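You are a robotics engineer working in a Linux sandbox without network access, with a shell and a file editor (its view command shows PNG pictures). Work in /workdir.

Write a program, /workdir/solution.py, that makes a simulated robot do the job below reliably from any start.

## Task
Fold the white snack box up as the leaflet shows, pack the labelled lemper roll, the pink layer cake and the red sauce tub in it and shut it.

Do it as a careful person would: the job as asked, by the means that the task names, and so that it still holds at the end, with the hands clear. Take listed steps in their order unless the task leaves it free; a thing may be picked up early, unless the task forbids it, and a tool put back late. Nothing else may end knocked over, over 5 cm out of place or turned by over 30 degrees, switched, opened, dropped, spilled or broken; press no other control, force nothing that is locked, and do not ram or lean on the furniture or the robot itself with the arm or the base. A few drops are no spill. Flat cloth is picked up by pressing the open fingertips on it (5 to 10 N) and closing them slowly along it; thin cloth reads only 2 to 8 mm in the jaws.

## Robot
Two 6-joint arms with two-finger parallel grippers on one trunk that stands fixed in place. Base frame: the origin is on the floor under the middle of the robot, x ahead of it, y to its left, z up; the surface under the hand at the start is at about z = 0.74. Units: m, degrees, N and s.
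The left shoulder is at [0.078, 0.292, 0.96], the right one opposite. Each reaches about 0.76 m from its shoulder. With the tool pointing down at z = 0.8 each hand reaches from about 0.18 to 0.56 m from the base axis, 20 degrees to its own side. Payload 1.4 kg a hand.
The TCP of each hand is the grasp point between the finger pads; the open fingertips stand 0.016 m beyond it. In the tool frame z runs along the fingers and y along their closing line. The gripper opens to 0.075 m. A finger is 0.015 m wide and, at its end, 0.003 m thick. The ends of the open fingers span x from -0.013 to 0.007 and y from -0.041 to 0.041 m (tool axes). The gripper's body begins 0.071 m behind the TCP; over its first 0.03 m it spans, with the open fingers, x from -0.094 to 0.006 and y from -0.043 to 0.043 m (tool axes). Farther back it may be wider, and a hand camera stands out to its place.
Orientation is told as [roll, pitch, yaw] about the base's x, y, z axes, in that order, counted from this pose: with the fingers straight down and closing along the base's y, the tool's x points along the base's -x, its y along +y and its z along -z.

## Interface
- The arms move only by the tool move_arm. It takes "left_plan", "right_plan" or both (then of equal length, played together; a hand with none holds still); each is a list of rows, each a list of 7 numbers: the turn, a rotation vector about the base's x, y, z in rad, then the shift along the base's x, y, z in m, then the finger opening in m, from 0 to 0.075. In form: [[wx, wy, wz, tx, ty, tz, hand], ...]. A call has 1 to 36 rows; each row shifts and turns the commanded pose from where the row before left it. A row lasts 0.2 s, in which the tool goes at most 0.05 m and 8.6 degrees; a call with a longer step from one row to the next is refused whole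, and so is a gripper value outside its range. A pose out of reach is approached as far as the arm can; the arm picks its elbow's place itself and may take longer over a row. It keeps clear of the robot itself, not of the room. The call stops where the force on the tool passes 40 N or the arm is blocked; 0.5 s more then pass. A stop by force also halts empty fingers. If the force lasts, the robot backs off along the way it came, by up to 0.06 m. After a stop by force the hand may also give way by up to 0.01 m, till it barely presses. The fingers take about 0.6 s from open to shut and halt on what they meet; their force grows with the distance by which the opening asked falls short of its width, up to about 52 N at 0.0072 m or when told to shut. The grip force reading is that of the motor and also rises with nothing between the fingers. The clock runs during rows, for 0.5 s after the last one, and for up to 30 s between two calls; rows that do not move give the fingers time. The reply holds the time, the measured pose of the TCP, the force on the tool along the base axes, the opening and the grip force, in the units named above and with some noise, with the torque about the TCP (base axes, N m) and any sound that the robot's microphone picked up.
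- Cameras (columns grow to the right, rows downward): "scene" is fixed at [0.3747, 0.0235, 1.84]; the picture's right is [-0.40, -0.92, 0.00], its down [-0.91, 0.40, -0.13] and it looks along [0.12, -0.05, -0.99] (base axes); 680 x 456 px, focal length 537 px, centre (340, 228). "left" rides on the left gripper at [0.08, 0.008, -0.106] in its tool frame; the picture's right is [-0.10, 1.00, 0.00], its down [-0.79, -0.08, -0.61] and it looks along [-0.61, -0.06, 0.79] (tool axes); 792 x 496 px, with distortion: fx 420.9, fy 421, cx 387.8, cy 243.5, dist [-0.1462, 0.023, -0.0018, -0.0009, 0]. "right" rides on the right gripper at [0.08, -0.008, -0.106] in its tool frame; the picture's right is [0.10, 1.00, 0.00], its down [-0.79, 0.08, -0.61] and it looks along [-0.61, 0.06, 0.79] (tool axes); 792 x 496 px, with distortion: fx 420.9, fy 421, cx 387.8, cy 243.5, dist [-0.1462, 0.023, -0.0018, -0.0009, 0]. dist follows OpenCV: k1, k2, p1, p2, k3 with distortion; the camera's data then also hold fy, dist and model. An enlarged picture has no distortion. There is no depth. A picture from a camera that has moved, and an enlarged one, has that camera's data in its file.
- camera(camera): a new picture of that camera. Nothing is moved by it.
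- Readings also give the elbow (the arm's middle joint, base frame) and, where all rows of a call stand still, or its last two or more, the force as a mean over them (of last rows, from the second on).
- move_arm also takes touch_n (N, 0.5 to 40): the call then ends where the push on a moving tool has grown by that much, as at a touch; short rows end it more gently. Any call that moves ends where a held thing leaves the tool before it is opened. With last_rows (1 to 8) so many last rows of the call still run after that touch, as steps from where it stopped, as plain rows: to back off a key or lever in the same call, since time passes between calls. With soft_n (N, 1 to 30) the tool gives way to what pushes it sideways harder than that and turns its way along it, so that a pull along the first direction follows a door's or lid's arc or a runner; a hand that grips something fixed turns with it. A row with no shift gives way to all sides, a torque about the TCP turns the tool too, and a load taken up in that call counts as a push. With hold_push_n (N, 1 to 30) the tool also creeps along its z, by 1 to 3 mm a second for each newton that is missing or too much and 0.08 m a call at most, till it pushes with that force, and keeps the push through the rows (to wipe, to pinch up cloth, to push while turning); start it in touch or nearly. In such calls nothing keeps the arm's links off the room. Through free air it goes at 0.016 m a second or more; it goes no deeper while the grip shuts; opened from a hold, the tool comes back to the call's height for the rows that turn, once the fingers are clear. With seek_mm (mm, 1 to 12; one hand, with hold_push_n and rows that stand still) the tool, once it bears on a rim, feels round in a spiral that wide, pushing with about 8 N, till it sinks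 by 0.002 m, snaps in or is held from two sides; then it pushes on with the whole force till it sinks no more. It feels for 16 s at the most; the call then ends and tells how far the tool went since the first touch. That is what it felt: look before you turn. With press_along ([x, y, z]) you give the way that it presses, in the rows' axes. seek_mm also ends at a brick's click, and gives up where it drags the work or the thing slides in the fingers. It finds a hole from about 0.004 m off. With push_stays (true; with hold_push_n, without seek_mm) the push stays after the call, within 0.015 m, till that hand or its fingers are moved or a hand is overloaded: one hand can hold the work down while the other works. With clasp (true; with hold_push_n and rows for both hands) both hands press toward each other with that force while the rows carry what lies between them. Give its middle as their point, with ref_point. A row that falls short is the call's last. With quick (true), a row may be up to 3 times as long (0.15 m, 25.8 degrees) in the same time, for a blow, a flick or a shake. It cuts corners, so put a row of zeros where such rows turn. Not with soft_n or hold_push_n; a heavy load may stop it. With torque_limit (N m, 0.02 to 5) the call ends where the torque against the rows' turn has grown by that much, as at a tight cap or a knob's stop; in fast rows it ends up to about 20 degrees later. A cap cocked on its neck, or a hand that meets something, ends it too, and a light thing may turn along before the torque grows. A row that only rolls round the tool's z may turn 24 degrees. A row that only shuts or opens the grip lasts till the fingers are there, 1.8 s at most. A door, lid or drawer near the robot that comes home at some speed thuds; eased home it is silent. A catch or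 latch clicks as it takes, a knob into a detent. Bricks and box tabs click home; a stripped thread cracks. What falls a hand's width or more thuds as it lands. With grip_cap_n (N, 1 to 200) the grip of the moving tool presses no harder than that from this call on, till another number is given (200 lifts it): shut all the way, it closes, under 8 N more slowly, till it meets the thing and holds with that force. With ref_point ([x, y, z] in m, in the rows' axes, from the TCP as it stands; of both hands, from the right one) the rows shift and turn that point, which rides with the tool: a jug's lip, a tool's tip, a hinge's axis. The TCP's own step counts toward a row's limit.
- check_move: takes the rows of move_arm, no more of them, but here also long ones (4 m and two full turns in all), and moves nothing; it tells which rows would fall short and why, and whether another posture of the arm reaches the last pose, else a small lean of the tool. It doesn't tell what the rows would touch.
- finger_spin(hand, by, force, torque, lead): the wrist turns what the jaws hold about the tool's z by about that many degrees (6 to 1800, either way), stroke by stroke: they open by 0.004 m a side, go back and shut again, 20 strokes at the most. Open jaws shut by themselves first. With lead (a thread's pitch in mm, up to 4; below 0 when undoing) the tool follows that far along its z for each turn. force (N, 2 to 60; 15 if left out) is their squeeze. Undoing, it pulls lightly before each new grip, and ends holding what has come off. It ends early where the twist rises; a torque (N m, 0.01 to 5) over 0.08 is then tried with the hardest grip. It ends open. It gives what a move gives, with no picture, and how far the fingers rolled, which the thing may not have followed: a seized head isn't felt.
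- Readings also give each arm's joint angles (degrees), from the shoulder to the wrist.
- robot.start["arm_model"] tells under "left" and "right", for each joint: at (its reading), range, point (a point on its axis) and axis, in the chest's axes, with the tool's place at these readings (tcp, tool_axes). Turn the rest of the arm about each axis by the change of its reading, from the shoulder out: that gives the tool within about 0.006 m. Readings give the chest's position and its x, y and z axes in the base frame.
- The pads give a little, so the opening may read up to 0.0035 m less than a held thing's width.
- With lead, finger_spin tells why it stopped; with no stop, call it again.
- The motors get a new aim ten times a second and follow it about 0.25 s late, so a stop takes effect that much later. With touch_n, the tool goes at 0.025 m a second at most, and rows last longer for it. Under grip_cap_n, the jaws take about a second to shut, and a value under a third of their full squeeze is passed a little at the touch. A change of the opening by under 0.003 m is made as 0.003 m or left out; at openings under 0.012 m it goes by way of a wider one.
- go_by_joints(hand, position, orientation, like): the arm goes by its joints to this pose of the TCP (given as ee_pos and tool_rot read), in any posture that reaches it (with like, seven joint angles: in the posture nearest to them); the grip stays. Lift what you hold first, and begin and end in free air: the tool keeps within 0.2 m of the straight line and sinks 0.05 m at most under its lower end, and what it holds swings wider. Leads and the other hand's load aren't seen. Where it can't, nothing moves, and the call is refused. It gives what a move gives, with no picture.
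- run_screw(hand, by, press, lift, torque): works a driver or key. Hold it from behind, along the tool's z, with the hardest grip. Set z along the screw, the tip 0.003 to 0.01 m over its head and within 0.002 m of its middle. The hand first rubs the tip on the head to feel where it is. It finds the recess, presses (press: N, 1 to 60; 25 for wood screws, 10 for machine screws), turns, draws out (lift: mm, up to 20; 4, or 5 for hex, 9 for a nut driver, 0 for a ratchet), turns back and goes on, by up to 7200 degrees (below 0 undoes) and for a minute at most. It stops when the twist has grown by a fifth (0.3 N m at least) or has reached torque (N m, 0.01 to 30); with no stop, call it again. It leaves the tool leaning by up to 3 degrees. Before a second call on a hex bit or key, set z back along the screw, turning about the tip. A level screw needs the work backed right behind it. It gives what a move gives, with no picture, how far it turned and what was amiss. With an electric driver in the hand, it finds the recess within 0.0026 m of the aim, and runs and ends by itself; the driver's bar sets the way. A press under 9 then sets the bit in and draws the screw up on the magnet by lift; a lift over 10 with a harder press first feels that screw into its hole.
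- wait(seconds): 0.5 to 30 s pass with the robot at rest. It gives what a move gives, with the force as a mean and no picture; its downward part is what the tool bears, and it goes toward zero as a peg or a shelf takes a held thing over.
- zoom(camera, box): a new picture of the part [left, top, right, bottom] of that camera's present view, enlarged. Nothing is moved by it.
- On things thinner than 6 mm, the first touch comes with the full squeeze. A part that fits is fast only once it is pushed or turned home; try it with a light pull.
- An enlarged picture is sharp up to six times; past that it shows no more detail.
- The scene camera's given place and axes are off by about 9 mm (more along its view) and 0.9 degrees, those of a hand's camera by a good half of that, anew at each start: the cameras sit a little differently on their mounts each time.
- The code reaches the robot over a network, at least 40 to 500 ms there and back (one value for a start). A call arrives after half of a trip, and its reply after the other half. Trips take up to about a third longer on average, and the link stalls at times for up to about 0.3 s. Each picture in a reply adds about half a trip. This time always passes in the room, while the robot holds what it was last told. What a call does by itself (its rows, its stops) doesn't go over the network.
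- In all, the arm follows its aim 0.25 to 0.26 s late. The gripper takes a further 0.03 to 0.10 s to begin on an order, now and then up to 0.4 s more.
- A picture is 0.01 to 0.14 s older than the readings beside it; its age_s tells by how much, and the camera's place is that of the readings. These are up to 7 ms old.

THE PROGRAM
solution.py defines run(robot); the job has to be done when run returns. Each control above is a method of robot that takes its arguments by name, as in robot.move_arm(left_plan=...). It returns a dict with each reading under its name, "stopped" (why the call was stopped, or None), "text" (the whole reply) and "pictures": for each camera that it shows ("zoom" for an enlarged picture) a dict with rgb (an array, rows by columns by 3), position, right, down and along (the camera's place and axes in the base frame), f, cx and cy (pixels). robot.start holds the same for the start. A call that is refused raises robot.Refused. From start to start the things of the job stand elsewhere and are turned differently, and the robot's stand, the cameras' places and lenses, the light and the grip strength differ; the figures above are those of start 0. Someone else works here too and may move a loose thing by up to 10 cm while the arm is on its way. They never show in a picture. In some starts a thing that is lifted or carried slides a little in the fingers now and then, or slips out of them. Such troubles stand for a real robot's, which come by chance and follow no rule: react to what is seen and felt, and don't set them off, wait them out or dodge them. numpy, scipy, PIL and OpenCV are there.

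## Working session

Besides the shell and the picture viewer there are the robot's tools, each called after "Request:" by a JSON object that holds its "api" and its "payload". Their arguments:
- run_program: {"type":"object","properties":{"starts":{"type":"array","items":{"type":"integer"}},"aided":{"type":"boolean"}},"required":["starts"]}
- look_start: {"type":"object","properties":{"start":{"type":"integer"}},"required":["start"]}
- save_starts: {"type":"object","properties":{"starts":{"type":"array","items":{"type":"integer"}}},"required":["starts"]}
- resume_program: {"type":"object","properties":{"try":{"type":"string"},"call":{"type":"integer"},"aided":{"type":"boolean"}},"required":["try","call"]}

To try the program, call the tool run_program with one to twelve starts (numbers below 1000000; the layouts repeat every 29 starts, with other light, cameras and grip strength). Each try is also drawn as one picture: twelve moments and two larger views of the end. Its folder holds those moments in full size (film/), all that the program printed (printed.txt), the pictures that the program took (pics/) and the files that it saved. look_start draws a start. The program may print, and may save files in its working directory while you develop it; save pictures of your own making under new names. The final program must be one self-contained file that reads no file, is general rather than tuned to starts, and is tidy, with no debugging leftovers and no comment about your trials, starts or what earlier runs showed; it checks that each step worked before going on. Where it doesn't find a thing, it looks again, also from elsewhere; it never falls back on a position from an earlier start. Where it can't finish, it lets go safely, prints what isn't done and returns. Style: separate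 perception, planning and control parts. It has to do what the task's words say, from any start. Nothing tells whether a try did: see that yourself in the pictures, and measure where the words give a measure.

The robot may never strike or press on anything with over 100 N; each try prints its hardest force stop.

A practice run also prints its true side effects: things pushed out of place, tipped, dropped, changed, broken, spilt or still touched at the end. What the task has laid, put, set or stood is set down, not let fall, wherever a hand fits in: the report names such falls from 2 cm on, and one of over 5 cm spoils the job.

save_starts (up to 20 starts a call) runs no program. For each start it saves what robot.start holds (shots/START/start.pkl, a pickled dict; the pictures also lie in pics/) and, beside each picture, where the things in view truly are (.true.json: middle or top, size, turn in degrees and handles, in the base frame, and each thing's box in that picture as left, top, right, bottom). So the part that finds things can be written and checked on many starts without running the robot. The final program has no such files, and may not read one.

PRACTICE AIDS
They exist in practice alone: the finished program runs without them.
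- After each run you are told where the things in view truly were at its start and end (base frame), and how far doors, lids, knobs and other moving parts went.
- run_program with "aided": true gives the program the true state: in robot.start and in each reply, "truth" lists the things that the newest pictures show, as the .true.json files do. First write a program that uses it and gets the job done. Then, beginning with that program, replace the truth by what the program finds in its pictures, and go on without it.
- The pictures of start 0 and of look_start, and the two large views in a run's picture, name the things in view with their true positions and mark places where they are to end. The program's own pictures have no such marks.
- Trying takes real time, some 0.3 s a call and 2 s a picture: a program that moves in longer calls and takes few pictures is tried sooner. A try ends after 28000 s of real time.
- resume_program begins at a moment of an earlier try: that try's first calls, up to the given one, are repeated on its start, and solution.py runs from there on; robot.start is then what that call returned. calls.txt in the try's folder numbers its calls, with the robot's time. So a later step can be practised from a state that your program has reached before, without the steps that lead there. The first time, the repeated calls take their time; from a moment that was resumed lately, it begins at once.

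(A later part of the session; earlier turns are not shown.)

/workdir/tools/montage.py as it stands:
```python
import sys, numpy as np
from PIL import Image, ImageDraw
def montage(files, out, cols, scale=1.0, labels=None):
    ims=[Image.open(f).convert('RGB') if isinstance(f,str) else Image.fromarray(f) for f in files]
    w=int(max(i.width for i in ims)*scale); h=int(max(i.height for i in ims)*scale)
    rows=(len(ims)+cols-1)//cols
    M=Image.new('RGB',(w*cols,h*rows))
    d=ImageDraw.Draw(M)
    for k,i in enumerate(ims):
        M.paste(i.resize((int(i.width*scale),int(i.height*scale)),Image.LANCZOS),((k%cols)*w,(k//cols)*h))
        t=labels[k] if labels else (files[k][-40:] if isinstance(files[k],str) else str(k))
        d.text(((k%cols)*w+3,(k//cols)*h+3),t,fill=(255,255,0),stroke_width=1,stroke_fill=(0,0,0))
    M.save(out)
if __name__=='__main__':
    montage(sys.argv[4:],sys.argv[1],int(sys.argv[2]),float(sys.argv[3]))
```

```bash
cd /workdir; cat src/c_vision.py
```

```text
# ----------------------------------------------------------------------------
# Perception
# ----------------------------------------------------------------------------
class View:
    """A picture and the camera that took it."""

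    def __init__(self, picture, camera, joints, openings):
        self.camera, self.joints, self.openings = camera, dict(joints), dict(openings)
        self.rgb = np.asarray(picture['rgb'])
        self.place = np.array(picture['position'], float)
        u, _, vt = np.linalg.svd(np.column_stack([picture['right'], picture['down'], picture['along']]))
        self.axes = u @ vt
        self.given = (self.place, self.axes)
        self.focal = vec(picture['f'], picture.get('fy', picture['f']))
        self.centre = vec(picture['cx'], picture['cy']) - 0.5
        self.lens = np.array(picture.get('dist', np.zeros(5)), float)
        self.size = vec(*self.rgb.shape[1::-1])
        self.shade = cv2.GaussianBlur(self.rgb[..., 1:].mean(2).astype(np.float32), (0, 0), 0.6)

    def project(self, points):
        """Pixels and depths of points; the depth is zero for points far outside the view."""
        c = (np.asarray(points) - self.place) @ self.axes
        x, y = np.moveaxis(c[..., :2] / np.maximum(c[..., 2:], 1e-3), -1, 0)
        r2 = x * x + y * y
        k1, k2, p1, p2, _ = self.lens
        scale = 1 + k1 * np.minimum(r2, 2.5) + k2 * np.minimum(r2, 2.5) ** 2
        bent = np.stack([x * scale + 2 * p1 * x * y + p2 * (r2 + 2 * x * x),
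                         y * scale + p1 * (r2 + 2 * y * y) + 2 * p2 * x * y], -1)
        bent = np.where((r2 < 2.5)[..., None], bent, np.stack([x, y], -1) * scale[..., None])
        return bent * self.focal + self.centre, np.where(r2 < 2.5, c[..., 2], 0.0)

    def rays(self, pixels):
        matrix = np.array([[self.focal[0], 0, self.centre[0]], [0, self.focal[1], self.centre[1]], [0, 0, 1]])
        flat = cv2.undistortPointsIter(np.asarray(pixels, float).reshape(-1, 1, 2), matrix, self.lens, None, None,
                                       (cv2.TERM_CRITERIA_COUNT, 20, 0))[:, 0]
        return np.column_stack([flat, np.ones(len(flat))]) @ self.axes.T

    def on_level(self, pixels, z):
        d = self.rays(pixels)
        return self.place + d * ((z - self.place[2]) / np.minimum(d[:, 2:], -1e-6))

    def inside(self, pixels, border=3):
        return ((pixels >= border) & (pixels < self.size - 1 - border)).all(-1)

    def cover(self, pieces, grow=0):
        """Mask of the pixels that convex pieces hide."""
        mask = np.zeros(self.rgb.shape[:2], np.uint8)
        for corners in pieces:
            pairs = (corners[:, None] + (corners - corners[:, None]) * np.linspace(0, 0.5, 4)[:, None, None, None])
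            points = pairs.reshape(-1, 3)
            points = points[(points - self.place) @ self.axes[:, 2] > 0.02]
            if len(points) > 2:
                pixels = np.clip(self.project(points)[0], -4000, 4000).round().astype(np.int32)
                cv2.fillConvexPoly(mask, cv2.convexHull(pixels), 1)
        if grow:
            mask = cv2.dilate(mask, cv2.getStructuringElement(cv2.MORPH_ELLIPSE, (2 * grow + 1, 2 * grow + 1)))
        return mask > 0


def edge_samples(spacing=4.0):
    """Points along all cut edges and both sides of all creases: panel, panel across the crease, place, direction."""
    lines = [(name, name, a, b) for name in NAMES for cut in PANELS[name].cuts for a, b in zip(cut, cut[1:])]
    for name in CREASES:
        panel = PANELS[name]
        away, ends = panel.away[:2], panel.hull[abs((panel.hull - panel.crease[:2]) @ panel.away[:2]) < 0.5]
        a, b = sorted(ends, key=lambda end: end @ panel.axis[:2])
        lines += [(name, panel.parent, a - away, b - away), (panel.parent, name, b + away, a + away)]
    rows = []
    for name, beyond, a, b in lines:
        n = int(round(np.linalg.norm(b - a) / spacing))
        rows += [(NAMES.index(name), NAMES.index(beyond), *(a + (b - a) * (k + 0.5) / n), HALF_CARD, *unit(b - a), 0)
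                 for k in range(n)]
    rows = np.array(rows)
    return rows[:, 0].astype(int), rows[:, 1].astype(int), rows[:, 2:5], rows[:, 5:8]


EDGE_PANEL, EDGE_BEYOND, EDGE_POINT, EDGE_ALONG = edge_samples()
EDGE_CUT = EDGE_BEYOND == EDGE_PANEL


def behind_card(frames, origin, points, sign):
    """Whether a panel lies between the points and the origin (sign -1) or beyond the points (sign 1)."""
    hit = np.zeros(len(points), bool)
    for name in NAMES:
        R, t = frames[name]
        o, p = (origin - t) @ R / MM, (points - t) @ R / MM
        face = HALF_CARD + np.copysign(HALF_CARD, o[2] - HALF_CARD)
        drop = o[2] - p[:, 2]
        share = (o[2] - face) / np.where(abs(drop) < 1e-9, 1e-9, drop)
        cross = o[:2] + (p[:, :2] - o[:2]) * share[:, None]
        hull = PANELS[name].hull
        side = np.roll(hull, -1, 0) - hull
        inward = np.column_stack([-side[:, 1], side[:, 0]]) / np.linalg.norm(side, axis=1)[:, None]
        within = (cross @ inward.T - (hull * inward).sum(1) > -0.3).all(1)
        hit |= within & (share > 0) & (sign * (share - 1) * np.linalg.norm(p - o, axis=1) > 1.0)
    return hit


def carton_edges(view, carton, hidden):
    """The edge samples that the view should show: points, pixels, outward normals, numbers, whether dark lies outside,
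    weights. A crease counts where it is part of the carton's outline."""
    frames = carton.frames()
    axes = np.array([frames[n][0] for n in NAMES])
    R, t = axes[EDGE_PANEL], np.array([frames[n][1] for n in NAMES])[EDGE_PANEL]
    middle = np.einsum('nij,nj->ni', R, EDGE_POINT) * MM + t
    along, normal = np.einsum('nij,nj->ni', R, EDGE_ALONG), R[:, :, 2]
    outward = np.cross(along, normal)
    sight = view.place - middle
    sight /= np.linalg.norm(sight, axis=1)[:, None]
    facing = (sight * normal).sum(1)
    points = middle + normal * np.sign(facing)[:, None] * HALF_CARD * MM
    pixels, depth = view.project(points)
    step = view.project(points + along * MM)[0] - pixels
    across = np.column_stack([step[:, 1], -step[:, 0]]) / (np.linalg.norm(step, axis=1)[:, None] + 1e-9)
    across *= np.sign(((view.project(points + outward * MM)[0] - pixels) * across).sum(1))[:, None]
    outline = (facing < -0.15) & ((sight * axes[EDGE_BEYOND, :, 2]).sum(1) > 0)
    keep = (depth > 0.02) & view.inside(pixels) & np.where(EDGE_CUT, abs(facing) > 0.08, outline)
    keep[keep] &= ~hidden[tuple(pixels[keep].round().astype(int).T[::-1])]
    keep[keep] &= ~behind_card(frames, view.place, points[keep], -1)
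    dark = keep.copy()
    dark[keep] = ~behind_card(frames, view.place, (points + outward * np.where(EDGE_CUT, MM, 3 * MM)[:, None])[keep], 1)
    keep &= EDGE_CUT | dark
    weight = np.minimum(np.linalg.norm(step, axis=1)[keep] * 4 / 6, 1)
    return points[keep], pixels[keep], across[keep], np.flatnonzero(keep), dark[keep], weight


def edge_candidates(shade, pixels, across, reach):
    """Steps in brightness along each normal: their offsets and their signed heights (bright inside is positive)."""
    offsets = np.arange(-reach - 2, reach + 3, dtype=np.float32)
    line = pixels[:, None] + across[:, None] * offsets[:, None]
    side = np.column_stack([across[:, 1], -across[:, 0]])[:, None]
    profile = sum(cv2.remap(shade, (line + side * k).astype(np.float32), None, cv2.INTER_LINEAR,
                            borderMode=cv2.BORDER_REPLICATE) for k in (-1.2, 0, 1.2)) / 3
    slope = profile[:, :-2] - profile[:, 2:]
    bright = np.maximum(profile[:, :-2], profile[:, 2:])[:, 1:-1] + 8
    sign = np.sign(slope[:, 1:-1])
    before, here, after = slope[:, :-2] * sign, slope[:, 1:-1] * sign, slope[:, 2:] * sign
    peak = (here > before) & (here >= after)
    shift = 0.5 * (after - before) / np.maximum(2 * here - before - after, 1e-6)
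    return offsets[2:-2] + np.where(peak, shift, 0), np.where(peak, slope[:, 1:-1] / bright, 0)


FINGER_OUTLINE = np.array([(10.5, 21.9, -60.1), (7.3, 6.2, -13.7), (6.1, 2.15, 14.0), (4.2, 0, 15.9), (-8.2, 0, 14.3),
                           (-37.9, 0, -27.6)])
LINK_MASSES = (1.47, 0.98, 0.47, 0.4, 0.6)


def finger_edges(opening):
    """Points on the outline of both fingers and the outline's direction there, in the tool frame."""
    counts = (24, 12, 2, 6, 20)
    points = np.vstack([a + np.outer(np.linspace(0.08, 0.92, n), b - a)
                        for a, b, n in zip(FINGER_OUTLINE, FINGER_OUTLINE[1:], counts)]) * MM + Y * opening / 2
    along = np.repeat([unit(d) for d in np.diff(FINGER_OUTLINE, axis=0)], counts, 0)
    flip = vec(1, -1, 1)
    return np.vstack([points, points * flip]), np.vstack([along, -along * flip])


def gravity_torques(hand, q):
    _, R, joints, axes = arm_links(hand, q)
    centres = [*((joints[1:4] + joints[2:5]) / 2), joints[4], joints[4] + 0.07 * R[:, 2]]
    moments = [np.cross(c - joints, -9.81 * m * Z) * (np.arange(6) < k)[:, None]
               for k, c, m in zip(range(2, 7), centres, LINK_MASSES)]
    return (sum(moments) * axes).sum(1)


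def pixel_pull(view, points, pixels, across):
    """How far each pixel moves along its normal for each metre that its point moves along x, y, z."""
    return np.stack([((view.project(points + e * 1e-4)[0] - pixels) * across).sum(1) / 1e-4 for e in (X, Y, Z)], 1)


def settle_on_edges(J, offset, strength, weight, sigmas, information, deviation):
    """Step of the parameters that lays predicted edges on found ones, matching ever more narrowly."""
    step = np.zeros(J.shape[1])
    for sigma in np.repeat(sigmas, 2):
        like = strength * np.exp(-0.5 * ((offset - (J @ step)[:, None]) / sigma) ** 2)
        total = like.sum(1)
        target = (like * offset).sum(1) / (total + 1e-9)
        found = total / (total + 0.15)
        w = weight * found / (2 * sigma) ** 2
        H = J.T @ (J * w[:, None]) + information
        step = np.linalg.solve(H, J.T @ (w * target) - information @ deviation)
    return step, H, found


WIDE_SEARCH = ((70, (35, 25, 18, 12)), (25, (10, 7, 5)), (10, (3, 2)), (4, (1.3, 1, 1)))


class Estimate:
    """What is known of the cameras' mounts, the joints' offsets and the carton, with its covariance."""
    MOUNT = {'left': slice(0, 6), 'right': slice(6, 12), 'scene': slice(12, 18)}
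    OFFSETS = {'left': slice(18, 24), 'right': slice(24, 30)}
    PLACE, BENDS, SIZE = slice(30, 33), slice(33, 33 + len(CREASES)), 33 + len(CREASES)

    def __init__(self):
        self.x, self.flat = np.zeros(self.SIZE), 'base'
        hand = [0.004, 0.004, 0.006] + [0.007] * 3
        offsets = list(np.radians([0.8, 1.0, 1.3, 2.2, 1.3, 1.8]))
        self.cov = np.diag(np.square(2 * hand + [0.007, 0.007, 0.012] + [0.012] * 3 + 2 * offsets
                                     + [1e-4] * (self.SIZE - 30)))

    def carton(self, x=None):
        x = self.x if x is None else x
        place = x[self.PLACE]
        return Carton(place[:2], np.degrees(place[2]), zip(CREASES, np.degrees(x[self.BENDS])), self.flat)

    def reset(self, i, value, spread):
        self.x[i] = value
        self.cov[i, :] = self.cov[:, i] = 0
        self.cov[i, i] = spread ** 2

    def expect_place(self, centre, yaw, shift, twist):
        for i, value, spread in zip(range(30, 33), (*centre[:2], np.radians(yaw)), (shift, shift, np.radians(twist))):
            self.reset(i, value, spread)

    def doubt_place(self, shift, twist):
        self.cov[self.PLACE, self.PLACE] += np.diag(np.square([shift, shift, np.radians(twist)]))

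    def expect_bend(self, crease, degrees, spread):
        self.reset(33 + CREASES.index(crease), np.radians(degrees), np.radians(spread))

    def doubt_bends(self, creases, spread):
        for crease in creases:
            i = 33 + CREASES.index(crease)
            self.cov[i, i] += np.radians(spread) ** 2

    def mount_spread(self, hand):
        return np.sqrt(np.diag(self.cov)[self.MOUNT[hand]][:3].mean())

    def joint_error(self, hand, q, x=None):
        return (self.x if x is None else x)[self.OFFSETS[hand]] + JOINT_GIVE * gravity_torques(hand, q)

    def aim_view(self, view, x=None):
        """Puts the view where its camera truly is; gives the derivative of that pose (shift, turn) by the state."""
        x = self.x if x is None else x
        mount = x[self.MOUNT[view.camera]]
        G = np.zeros((6, self.SIZE))
        if view.camera == 'scene':
            view.place, view.axes = view.given[0] + mount[:3], exp_rot(mount[3:]) @ view.given[1]
            G[:, self.MOUNT['scene']] = np.eye(6)
            return G
        hand, q = view.camera, view.joints[view.camera]
        p0, R0 = forward(hand, q)
        p, R, joints, axes = arm_links(hand, q + self.joint_error(hand, q, x))
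        view.place = p + R @ ((view.given[0] - p0) @ R0 + mount[:3])
        view.axes = R @ exp_rot(mount[3:]) @ R0.T @ view.given[1]
        G[:, self.MOUNT[hand]] = np.kron(np.eye(2), R)
        G[:, self.OFFSETS[hand]] = np.vstack([np.cross(axes, view.place - joints).T, axes.T])
        return G

    def robot_cover(self, view):
        """The pixels that the arms may hide."""
        self.aim_view(view)
        mask = np.zeros(view.rgb.shape[:2], bool)
        for hand in HANDS:
            q = view.joints[hand] + self.joint_error(hand, view.joints[hand])
            p, R = forward(hand, q)
            pieces = robot_pieces(hand, q, view.openings[hand])
            if hand == view.camera:
                mask |= view.cover(pieces[:5] + [slider_piece(view.openings[hand], hand) @ R.T + p], 7)
            else:
                mask |= view.cover(pieces, 5)
        return mask

    def learn_mount(self, view):
        """Finds a hand camera's place on its gripper from the outline of the fingers."""
        hand, part = view.camera, self.MOUNT[view.camera]
        shade = cv2.GaussianBlur(view.rgb[..., 0].astype(np.float32), (0, 0), 0.6)
        information, x, q = np.linalg.inv(self.cov), self.x.copy(), view.joints[hand]
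        local, along = finger_edges(view.openings[hand])
        for reach, sigmas in WIDE_SEARCH:
            G = self.aim_view(view, x)
            p, R = forward(hand, q + self.joint_error(hand, q, x))
            points = local @ R.T + p
            pixels = view.project(points)[0]
            run = view.project(points + along @ R.T * MM)[0] - pixels
            across = np.column_stack([-run[:, 1], run[:, 0]]) / np.linalg.norm(run, axis=1)[:, None]
            offset, height = edge_candidates(shade, pixels, across, reach)
            pull = pixel_pull(view, points, pixels, across)
            J = np.zeros((len(points), self.SIZE))
            J[:, part] = -np.hstack([pull, np.cross(points - view.place, pull)]) @ G[:, part]
            step, H, found = settle_on_edges(J, offset, np.clip((-height - 0.08) / 0.2, 0, 1), 2.0, sigmas,
                                             information, x - self.x)
            x += step
        if found.mean() > 0.55:
            self.x, self.cov = x, np.linalg.inv(H)

    def fit_carton(self, view, hidden, start, search):
        """Fits the state to the carton's edges in a view, beginning at the state `start`."""
        wobble = vec(*[0.001] * 3, *[0.003] * 3) * (0.2 if view.camera == 'scene' else 1.0)
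        information = np.zeros((self.SIZE + 6,) * 2)
        information[:-6, :-6], information[-6:, -6:] = np.linalg.inv(self.cov), np.diag(wobble ** -2)
        x, mean = np.r_[start, np.zeros(6)], np.r_[self.x, np.zeros(6)]
        for reach, sigmas in search:
            G = np.hstack([self.aim_view(view, x), np.eye(6)])
            view.place, view.axes = view.place + x[-6:-3], exp_rot(x[-3:]) @ view.axes
            carton = self.carton(x)
            points, pixels, across, sample, dark, weight = carton_edges(view, carton, hidden)
            if len(points) < 12:
                return None
            offset, height = edge_candidates(view.shade, pixels, across, reach)
            pull = pixel_pull(view, points, pixels, across)
            frames = carton.frames()
            hinges = np.array([frames[c][0] @ PANELS[c].crease * MM + frames[c][1] for c in CREASES])
            axes = np.array([frames[c][0] @ PANELS[c].axis for c in CREASES])
            J = -np.hstack([pull, np.cross(points - view.place, pull)]) @ G
            J[:, self.PLACE] = np.column_stack([pull[:, :2], np.cross(points - carton.centre, pull)[:, 2]])
            moved = MOVED_BY[EDGE_PANEL[sample]] - MOVED_BY[NAMES.index(self.flat)]
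            J[:, self.BENDS] = (np.cross(axes, points[:, None] - hinges) * pull[:, None]).sum(2) * moved
            strength = edge_strength(height, dark)
            step, H, found = settle_on_edges(J, offset, strength, weight, sigmas, information, x - mean)
            x += step
        return Fit(x[:-6], np.linalg.inv(H)[:-6, :-6], pixels, found, weight)

    def scan_bend(self, view, hidden, crease, angles):
        """For each angle of a crease, how strongly the view shows the edges that would follow from it."""
        self.aim_view(view)
        column, evidence = CREASES.index(crease), []
        moved = MOVED_BY[:, column] != MOVED_BY[NAMES.index(self.flat), column]
        for angle in angles:
            bent = self.carton().bent({crease: angle})
            points, pixels, across, sample, dark, weight = carton_edges(view, bent, hidden)
            own = moved[EDGE_PANEL[sample]] & EDGE_CUT[sample]
            if own.sum() < 4:
                evidence.append(0.0)
                continue
            slack = np.clip(0.0025 * view.focal[0] / np.linalg.norm(points[own] - view.place, axis=1), 1.5, 8)[:, None]
            offset, height = edge_candidates(view.shade, pixels[own], across[own], 16)
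            like = (edge_strength(height, dark[own]) * np.exp(-0.5 * (offset / slack) ** 2)).max(1)
            evidence.append(weight[own] @ (like - 0.3))
        return np.array(evidence)

    def scan_outline(self, view, tints, hidden, crease, angles):
        """For each angle of a crease, how much more card than table the view shows within the carton's outline."""
        gain = (1.0 * tints['pale'] - tints['wood']) * ~hidden
        return np.array([gain[view.cover(self.carton().bent({crease: angle}).pieces())].sum() for angle in angles])

    def accept(self, fit):
        self.x, self.cov = fit.x, (fit.cov + fit.cov.T) / 2


def edge_strength(height, dark):
    return np.where(dark[:, None], np.clip((height - 0.08) / 0.25, 0, 1), np.clip((abs(height) - 0.025) / 0.08, 0, 1))


class Fit:
    """A state of the estimate with its covariance, and the share of the expected edges that it finds in a view."""

    def __init__(self, x, cov, pixels, found, weight):
        self.x, self.cov, self.pixels, self.found, self.weight = x, cov, pixels, found, weight
        self.score = found @ weight / weight.sum()


MAP_CORNER, MAP_CELL = vec(-0.1, -0.9), 0.004
MAP_POINTS = np.moveaxis(np.mgrid[:275, :425, :1], 0, -1)[:, :, 0] * MAP_CELL + vec(*MAP_CORNER, TABLE)


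def table_map(view, image):
    """The image as it lies on the table's level; rows run along x, columns along y."""
    pixels, depth = view.project(MAP_POINTS)
    return cv2.remap(image.astype(np.float32), pixels.astype(np.float32), None, cv2.INTER_LINEAR) * (depth > 0)


def round_kernel(radius):
    return cv2.getStructuringElement(cv2.MORPH_ELLIPSE, (2 * int(radius) + 1,) * 2)


def find_carton(view, hidden, guess, twists):
    """The carton, shifted and turned so that its outline best matches the pale area of a view; None unless it matches
    well, and clearly better than the other way round."""
    rgb = cv2.GaussianBlur(view.rgb.astype(np.float32), (0, 0), 0.7)
    white = np.percentile(rgb.min(2), 92)
    pale = table_map(view, np.clip((rgb.min(2) / white - 0.58) / 0.1, -1, 1) * ~hidden).astype(np.float32)
    half, matches = 82, []
    for twist in twists:
        carton = Carton(guess.centre, guess.yaw + twist, guess.bends, guess.flat)
        shape = np.zeros((2 * half + 1,) * 2, np.uint8)
        for corners in carton.pieces():
            cells = (view.on_level(view.project(corners)[0], TABLE) - guess.centre)[:, 1::-1] / MAP_CELL + half
            cv2.fillConvexPoly(shape, cv2.convexHull((cells * 16).round().astype(np.int32)), 1, shift=4)
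        rim = cv2.dilate(shape, np.ones((7, 7), np.uint8)) - shape
        band = shape - cv2.erode(shape, np.ones((7, 7), np.uint8))
        template = (band / band.sum() + shape / shape.sum() - 2 * (rim / rim.sum())).astype(np.float32) / 4
        score = cv2.matchTemplate(pale, template, cv2.TM_CCORR)
        i, j = np.unravel_index(score.argmax(), score.shape)
        matches.append((score[i, j], Carton(MAP_POINTS[i + half, j + half], carton.yaw, guess.bends, guess.flat)))
    score, best = max(matches, key=lambda pair: pair[0])
    rivals = [1.25 * other for other, carton in matches if abs(wrap(carton.yaw - best.yaw)) > 90]
    return best if score > max(rivals + [0.25]) else None


TINTS = {'pale': [(0.0, 0.0)], 'wood': [(0.29, -0.22)], 'pink': [(0.72, 0.25), (0.32, 0.15)], 'red': [(0.68, -0.17)],
         'green': [(-0.05, -0.4)], 'lilac': [(0.11, 0.11)]}


def card_colour(view, hidden, carton):
    pixels, depth = view.project(carton_points(carton))
    columns, rows = pixels[view.inside(pixels) & (depth > 0)].round().astype(int).T
    return np.median(view.rgb[rows, columns][~hidden[rows, columns]], 0) + 4


def tint_masks(view, white):
    """Sorts the pixels by their red and blue against their green, with the card's colour as white."""
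    rgb = (cv2.GaussianBlur(view.rgb.astype(np.float32), (0, 0), 0.8) + 4) / white
    ratios = np.log(rgb[..., ::2] / rgb[..., 1:2])
    nearest = np.argmin([np.min([((ratios - tint) ** 2).sum(2) for tint in shades], 0) for shades in TINTS.values()], 0)
    return {name: nearest == i for i, name in enumerate(TINTS)}


class Tabletop:
    """The table as far as it has been seen: its extent, its bare places and the large things on it."""

    def __init__(self):
        self.bare = self.covered = self.extent = np.zeros(MAP_POINTS.shape[:2], bool)
        self.fixtures = np.zeros((0, 3))

    def add(self, view, tints, hidden):
        near = np.linalg.norm(MAP_POINTS - view.place, axis=2) < (9 if view.camera == 'scene' else 0.55)
        wood = cv2.morphologyEx(tints['wood'].astype(np.uint8), cv2.MORPH_OPEN, round_kernel(2)) > 0
        self.bare = self.bare | (table_map(view, wood & ~hidden) > 0.5) & near
        self.covered = self.covered | (table_map(view, ~wood & ~hidden) > 0.5) & near

    def conclude(self, carton):
        blank = np.zeros(self.bare.shape, np.uint8)
        blank[self.cells(carton_points(carton))] = 1
        blank = cv2.dilate(blank, round_kernel(5))
        solid = cv2.morphologyEx(self.bare.astype(np.uint8), cv2.MORPH_OPEN, round_kernel(4)) > 0
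        labels = cv2.connectedComponents((cv2.dilate(solid.astype(np.uint8), round_kernel(8)) | blank))[1]
        table = (labels == labels[self.cells(carton.centre)]) & solid
        extent = cv2.fillConvexPoly(0 * blank, cv2.convexHull(cv2.findNonZero(table.astype(np.uint8))), 1)
        things = self.covered & ~self.bare & (blank == 0)
        large = cv2.morphologyEx(things.astype(np.uint8), cv2.MORPH_OPEN, round_kernel(9))
        large &= cv2.erode(extent, round_kernel(4)) & (MAP_POINTS[..., 0] > 0.27)
        self.extent = cv2.distanceTransform(extent, cv2.DIST_L2, 5) * MAP_CELL
        self.fixtures = MAP_POINTS[::2, ::2][large[::2, ::2] > 0]

    @staticmethod
    def cells(points):
        cells = ((points[..., :2] - MAP_CORNER) / MAP_CELL).round().astype(int)
        return tuple(np.moveaxis(np.clip(cells, 0, np.array(MAP_POINTS.shape[:2]) - 1), -1, 0))

    def inset(self, points):
        """How far points lie inside the table's edge."""
        return self.extent[self.cells(points)]

    def overrun(self, carton, clearance=0.012):
        """How far the carton would have to come nearer to keep clear of what stands behind it."""
        points = carton_points(carton)[::3]
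        behind = self.fixtures[self.fixtures[:, 0] > 0.55]
        beside = abs(points[:, None, 1] - behind[:, 1]) < clearance
        return np.max((points[:, None, 0] + clearance - behind[:, 0])[beside], initial=0.0)

    def obstacles(self):
        """Points of the large things, taken to rise steeply from their feet."""
        return np.vstack([self.fixtures[::3] + vec(0.6, 0, 1) * h for h in (0, 0.03, 0.06, 0.1, 0.15, 0.2)])


def fit_snack(view, gains, snack):
    """Shifts and turns a snack till its face and its body cover the most gain; gives it and its mean gain.
    It may leave the table a little along the line of sight, for the camera's height is not known exactly."""
    def outlines_at(pose):
        return [view.project(snack.at(pose[:3], pose[3]).placed(part))[0] for part in (snack.body, snack.face)]

    def gain(pose):
        outlines = outlines_at(pose)
        corner = np.maximum(outlines[0].min(0).astype(int), 0)
        end = np.maximum(outlines[0].max(0).astype(int) + 2, 0)
        window = np.s_[corner[1]:end[1], corner[0]:end[0]]
        parts = np.zeros(gains[0][window].shape, np.uint8)
        if not parts.size:
            return -1.0
        for i, outline in enumerate(outlines):
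            hull = cv2.convexHull(((outline - corner) * 16).round().astype(np.int32))
            cv2.fillConvexPoly(parts, hull, i + 1, shift=4)
        covered = sum(g[window][parts == i + 1].sum() for i, g in enumerate(gains))
        return covered / area - ((pose[2] - TABLE) / 0.018) ** 2

    steps = [vec(*way, 0) for way in (X, Y, unit(snack.foot - view.place))] + [vec(0, 0, 0, 1500)] * (not snack.round)
    moves = [sign * step for step in steps for sign in (1, -1)]
    starts = [vec(*snack.foot, yaw) for yaw in ([0] if snack.round else range(0, 180, 45))]
    area = np.mean([cv2.contourArea(cv2.convexHull(outlines_at(pose)[0].astype(np.float32))) for pose in starts]) + 1
    results = []
    for pose in starts:
        best = gain(pose)
        for step in (0.012, 0.006, 0.003, 0.0015, 0.0007):
            for _ in range(8):
                score, trial = max(((gain(pose + move * step), pose + move * step) for move in moves),
                                   key=lambda pair: pair[0])
                if score <= best:
                    break
                best, pose = score, trial
        results.append((best, *pose))
    score, x, y, _, yaw = max(results)
    return snack.at((x, y, TABLE), yaw), score


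def snack_seeds(view, own, snack, tabletop):
    """The places of the largest patches of a snack's colour that are not too large for it."""
    count, labels, _, centres = cv2.connectedComponentsWithStats(cv2.dilate(own.astype(np.uint8), round_kernel(4)))
    seeds = []
    for i in range(1, count):
        foot = view.on_level(centres[i], TABLE + snack.size[2] / 2)[0] - Z * snack.size[2] / 2
        area = (own & (labels == i)).sum() * (np.linalg.norm(foot - view.place) / view.focal[0]) ** 2
        if tabletop.inset(foot) > 0 and 0.04 < area / snack.size[:2].prod() < 2.5:
            seeds.append((area, *foot))
    return [foot for _, *foot in sorted(seeds)[-4:]]


def find_snack(view, tints, hidden, card, snack, tabletop, in_place):
    """The snack where a view shows it, and how well it fits; `card` masks the carton, whose white is no label.
    Looked for only `in_place` and from above, it may have its colour washed out by a highlight."""
    own, pale = tints[snack.colour] & ~hidden, tints['pale'] & ~card | tints['lilac']
    if snack.face_colour == 'pale':
        faint = own | tints['red'] | tints['pale'] & card
        gains = [1.0 * own + 0.1 * pale - tints['wood'], 1.0 * pale + 0.5 * faint - 0.5 * tints['wood']]
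    else:
        layers = own | tints['green'] | tints['red']
        shine = in_place * np.interp(unit(view.place - snack.foot)[2], (0.6, 0.9), (0.35, 1.2))
        gains = [1.1 * layers - 0.1 - 0.25 * tints['wood'], 1.5 * own + shine * pale - 0.5]
        own = layers | pale & (shine > 0.5) if in_place else own
    gains, best = [g * ~hidden for g in gains], (None, 0.0)
    for foot in [snack.foot] if in_place else snack_seeds(view, own, snack, tabletop):
        found, score = fit_snack(view, gains, snack.at(foot, 0))
        inside = view.cover([found.placed(found.body)])
        if own[inside].sum() > inside.sum() * (0.06 if snack.colour == 'green' else 0.22) and score > best[1]:
            best = (found, score)
    return best
```

```bash
cd /workdir; sed -n 340,375p runs/109_start219/calls.txt | cut -c1-260; ls runs/109_start219/pics | grep png | tail -32; cd runs/109_start219/pics; python3 /workdir/tools/montage.py /workdir/view/a.png 3 0.8 391_zoom.png 393_left.png 402_zoom.png 403_scene.png 404_zoom.png 405_zoom.png 407_left.png 408_right.png 412_left.png
```

```text
340 617.0 s move_arm
341 619.8 s move_arm
342 622.8 s move_arm
343 622.9 s zoom
344 630.5 s move_arm
345 636.0 s move_arm
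346 639.0 s move_arm
347 642.0 s move_arm
348 642.1 s zoom
349 649.1 s move_arm
350 649.2 s camera
351 653.4 s move_arm
352 654.8 s move_arm
353 657.8 s move_arm
354 661.2 s move_arm
355 663.6 s move_arm
356 666.6 s move_arm
357 670.3 s move_arm
358 670.4 s zoom
359 670.6 s camera
360 670.8 s zoom
361 671.0 s zoom
362 671.2 s camera
363 671.5 s camera
364 671.8 s camera
365 674.6 s move_arm
366 676.9 s move_arm
367 677.0 s camera
368 677.3 s camera
369 677.5 s camera
370 680.3 s move_arm
371 682.6 s move_arm
372 685.2 s move_arm
373 687.5 s move_arm
374 687.5 s zoom
375 687.7 s camera
393_left.png
402_zoom.png
403_scene.png
404_zoom.png
405_zoom.png
406_scene.png
407_left.png
408_right.png
411_scene.png
412_left.png
413_right.png
418_zoom.png
419_scene.png
420_left.png
421_right.png
424_scene.png
425_left.png
426_right.png
431_zoom.png
432_scene.png
433_left.png
434_right.png
437_scene.png
438_left.png
439_right.png
444_zoom.png
445_scene.png
446_left.png
447_right.png
450_scene.png
451_left.png
452_right.png
```

View /workdir/view/a.png

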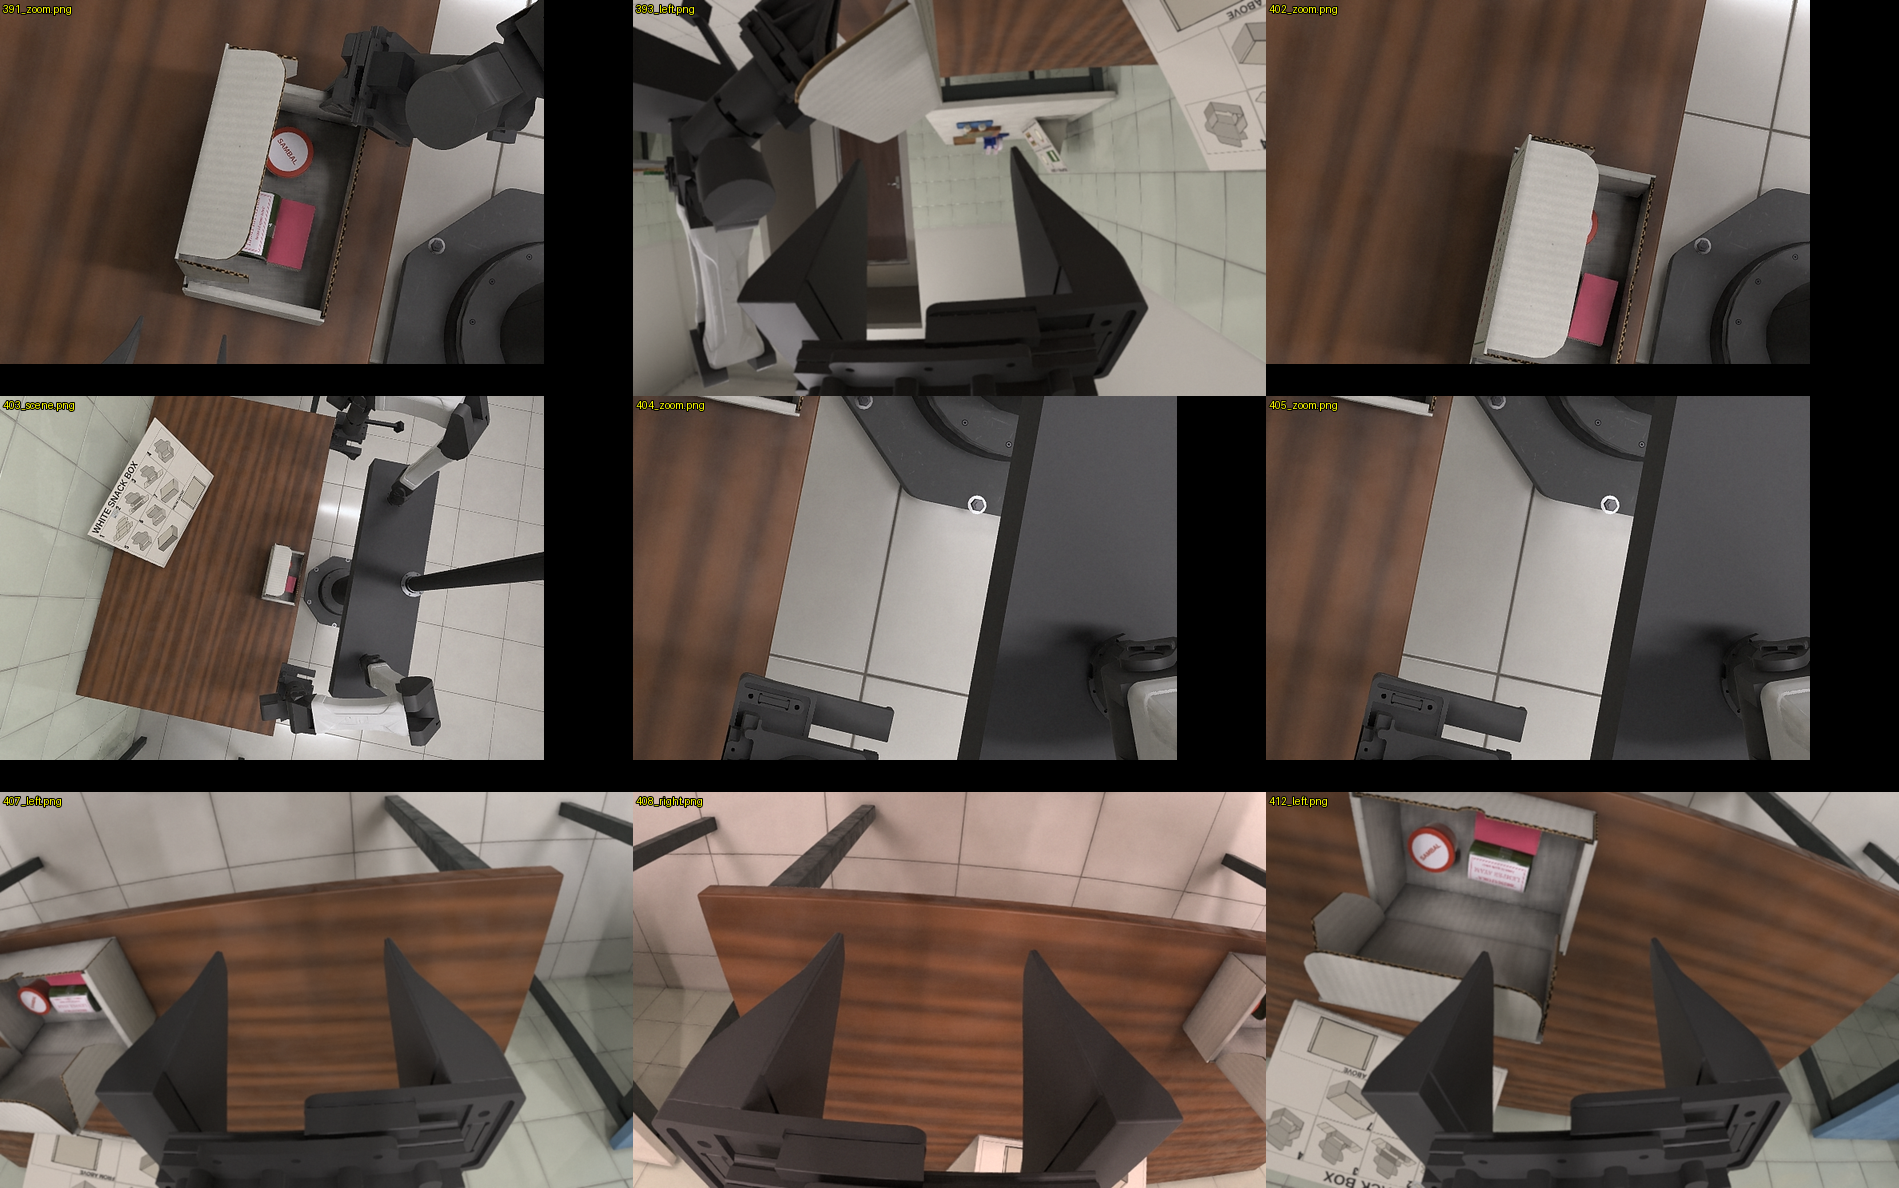

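```bash
cd /workdir; grep -n "^def \|^class " src/d_plan.py | tail -22; awk '/^def plan_flap/,/^def zzz/' src/d_plan.py | head -120; cat /tmp/probe.py
```

```text
430:def plan_fork_entry(carton, side, lead):
444:def lid_fork(carton, side, angle):
458:def plan_shutting(carton, side, start):
469:def side_lookout(carton, side):
483:def blank_insets():
494:def stays_on_blank(point, start, led):
500:def plan_slide_way(carton, goal, tabletop):
507:def pressing_aims(hand, way, spot):
518:def slide_stroke(hand, way, spot, tabletop):
527:def plan_slide(way, tabletop):
545:def plan_drag(way, tabletop):
555:def swept_points(carton, bench, tabletop):
583:class Grip:
648:def lifted(snack, height):
652:def hands_for(snack):
656:def packing_grips(snack, obstacles):
667:def surely_packable(snack, obstacles):
673:def plan_packing(snack, carton, obstacles, skip=0):
687:def any_grips(snack, obstacles):
702:def crowding(feet, swept, others):
708:def lowest_way(grip, snack, parked, obstacles):
718:def plan_parking(snack, others, swept, tabletop, obstacles, skip=0):
def plan_flap(carton, side):
    """The pinched flap is turned by a couple that leaves the lid's crease unloaded; then the upper finger goes on."""
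    def grip(angle):
        return pinch(carton.bent({'flap': angle}), 'flap', side * 45, 288, side * 48, side)

    crease, couple = carton.on('lid', side * 45, 246), 0.28
    force = -couple / 0.1195 * carton.normal('lid')
    aims = [aim.but(force=force, moment=couple * carton.axes[:, 0] + np.cross(crease - aim.point, force))
            for aim in map(grip, (22, 40, 58, 76))]
    for t, pitch, opening, back, down in ((76, 76, 0.0, 1.3, 5.2), (80, 74, 0.012, 1.4, 5.4), (92, 70, 0.03, 1.9, 5.4),
                                          (108, 66, 0.03, 2.6, 5.2)):
        axes = grip(pitch).axes
        aims.append(Aim(carton.bent({'flap': t, 'lid': 6}).on('flap', side * 45, 288, 0), axes, opening,
                        pad(opening, np.sign(axes[2, 1])), carton.axes @ vec(0, back, -down)))
    return aims


def plan_wing(carton, side, peak):
    """The front finger takes the wing round, low down, where that hardly bends the lid, and with the force `peak` where
    the crease resists most; then wing and lid are squeezed together. Gives the push, the squeeze and the way out."""
    wing, axes = ('wing', side), leaning(carton, side, 52, 0, -90)
    stations = ((0, 2.5, 0.064), (15, 5, 0.064), (28, peak, 0.064), (32, peak, 0.064), (45, peak - 0.5, 0.064),
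                (60, peak - 1.2, 0.064), (90, 5, 0.064), (115, 4.8, 0.06), (138, 4.8, 0.04))
    aims = [touch(carton.bent({wing: t}), wing, side * 129, 175, axes, push, opening, front_pad(carton, axes, opening))
            for t, push, opening in stations]
    shut = Aim(carton.on('lid', side * 52, 173, 3), axes, 0.0)
    leave = [aims[-1].relaxed(), aims[-2].relaxed(), aims[-3].withdrawn(0.01), aims[-3].withdrawn(0.06)]
    return [aims[0].relaxed().shifted(0.018 * carton.axes[:, 1])] + aims, [shut] * 10, leave


FORK = 0.037


def plan_fork_entry(carton, side, lead):
    """The front fingertip takes the flap down, square to it, and follows the lid as that gives and comes back;
    the other comes to lie behind the lid. A forward force of `lead` makes up for the joints' friction."""
    axes, aims, rest = leaning(carton, side, 55, 0, 90), [], carton.bends['flap']
    for share, opening, ahead in ((0, 0.068, 0.5), (0.25, 0.068, 1), (0.5, 0.066, 1), (0.75, 0.06, 0.5), (1, 0.052, 0)):
        angle, push = rest + share * (114 - rest), 0.3 + 5.5 * share
        bent = carton.bent({'flap': angle,
                            'lid': carton.bends['lid'] + push * (46 + 119.5 * cosd(angle)) / 22 + 3 * share})
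        corner = front_pad(carton, axes, opening) + 6.5 * MM * X
        aims.append(Aim(bent.on('flap', side * 25, 291, 0), axes, opening, corner,
                        push * bent.normal('flap') - ahead * lead * carton.axes[:, 1]))
    return [aims[0].relaxed().shifted(-0.02 * carton.normal('flap'))] + aims


def lid_fork(carton, side, angle):
    """The fingertips are astride the flap's crease, and press so steeply that the table's friction holds the box."""
    bent = carton.bent({'lid': angle, 'flap': np.interp(angle, (20, 62), (127, 117))})
    axes = leaning(carton, side, np.interp(angle, (5, 60), (52, 32)), np.interp(angle, (5, 60), (0, 22)), 90)
    across = -np.sign(axes[:, 1] @ carton.axes[:, 1]) * axes[:, 1] * FORK / 2
    faces = np.array([bent.normal('lid'), bent.normal('flap'), carton.axes[:, 0]])
    touched = [bent.on('lid', 0, 246, 0) + across, bent.on('flap', 0, 246, 0) - across, carton.at(side * 25, 0)]
    middle = np.linalg.solve(faces, (faces * touched).sum(1))
    push = carton.axes @ pointing(-Y, np.interp(angle, (0, 12, 65), (0, 10, 4)))
    lever = np.cross(middle - bent.on('lid', 0, 126.5), push) @ carton.axes[:, 0]
    force = np.interp(angle - carton.bends['lid'], (0, 12), (4.0, 0.28 / max(lever, 0.05)))
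    return Aim(middle, axes, FORK, vec(5, 0, 16) * MM, force * push)


def plan_shutting(carton, side, start):
    """The front finger lets the flap go and passes over the front wall; the rear one presses the lid home."""
    aims = []
    for t, forward, opening, press in ((start + 3, 6, 0.05, 3.0), (max(start + 6, 82), 2, 0.064, 3.5),
                                       (91, 2, 0.064, 8)):
        axes = leaning(carton, side, 32, forward, 90)
        rear = (front_pad(carton, axes, opening) + 6.5 * MM * X) * vec(1, -1, 1)
        aims.append(Aim(carton.bent({'lid': t}).on('lid', side * 25, 210, 0), axes, opening, rear, -press * Z))
    return aims


def side_lookout(carton, side):
    """From here the hand's camera sees the lid from its end, against the table."""
    return Aim(carton.at(side * 170, 0, 130), leaning(carton, side, 15, 0, 90), OPEN)


# ----------------------------------------------------------------------------
# Planning: sliding the flat blank
# ----------------------------------------------------------------------------
FOLLOWS = 0.75  # the share of the fingertips' way that the blank goes along with
SLIDE_SPOTS = [(sx * x, y) for sx in (1, -1)
               for x, y in ((20, -95), (60, -102), (60, -35), (60, 35), (60, 95), (62, 152), (62, 218),
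                            (10, 230), (45, 275), (130, -35), (130, 35), (205, -30), (205, 30), (114, 195))]


def blank_insets():
    """How far each point of the flat blank lies inside its outline; the base's middle is at (320, 320)."""
    mask = np.zeros((640, 640), np.uint8)
    for panel in PANELS.values():
        cv2.fillConvexPoly(mask, (panel.hull[:, ::-1] + 320).round().astype(np.int32), 1)
    return cv2.distanceTransform(cv2.morphologyEx(mask, cv2.MORPH_CLOSE, round_kernel(2)), cv2.DIST_L2, 5)


BLANK_INSETS = blank_insets()


def stays_on_blank(point, start, led):
    """Whether a fingertip is still on the blank, which lags behind the place that it is led to."""
    places = [start.towards(led, share).local(point)[:2] for share in (FOLLOWS - 0.15, 1)]
    return all(BLANK_INSETS[tuple(np.clip(place + 320, 0, 639).astype(int))] > 10 for place in places)


def plan_slide_way(carton, goal, tabletop):
    """The places through which the blank goes to its goal, clear of what stands behind it."""
    count = int(max(abs(wrap(goal.yaw - carton.yaw)) / 8, np.linalg.norm(goal.centre - carton.centre) / 0.03)) + 1
    way = [carton.towards(goal, k / count) for k in range(1, count + 1)]
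    return [carton] + [Carton(c.centre - tabletop.overrun(c) * X, c.yaw) for c in way]


def pressing_aims(hand, way, spot):
    """Shut fingertips press on a spot of the blank and pull it along against the table's friction."""
    points, aims = [carton.at(*spot, 3) for carton in way], []
    for before, point in zip(points[:1] + points, points):
        out = outward(hand, point)
        lean = np.interp((point - SHOULDER[hand]) @ out, (0.25, 0.42, 0.62), (-12, 0, 35))
        pull = (point - before) / max(np.linalg.norm(point - before), 0.005)
        aims.append(Aim(point, tool_frame(pointing(out, lean), x=-out), 0.0, force=2.3 * pull - 6 * Z))
    return aims

import sys,pickle,traceback
sys.path.insert(0,'/workdir/dev')
import solution106 as S
n=[0]
pp=S.plan_packing
def plan_packing(*a):
    r=pp(*a)
    if r is None:
        n[0]+=1; pickle.dump(a,open('noplan%d.pkl'%n[0],'wb')); print('noplan',n[0],a[0].name,a[0].foot.round(3),round(a[0].yaw),a[3])
    return r
S.plan_packing=plan_packing
ch=S.Job.clear_hands
def clear_hands(self,keep_hold):
    e=sys.exc_info()
    print('!!',' < '.join('%s:%d'%(x.name,x.lineno) for x in traceback.extract_tb(e[2])[:0:-1]),'t',self.arms.reading['time_s'])
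    return ch(self,keep_hold)
S.Job.clear_hands=clear_hands
def run(robot): S.run(robot)
```

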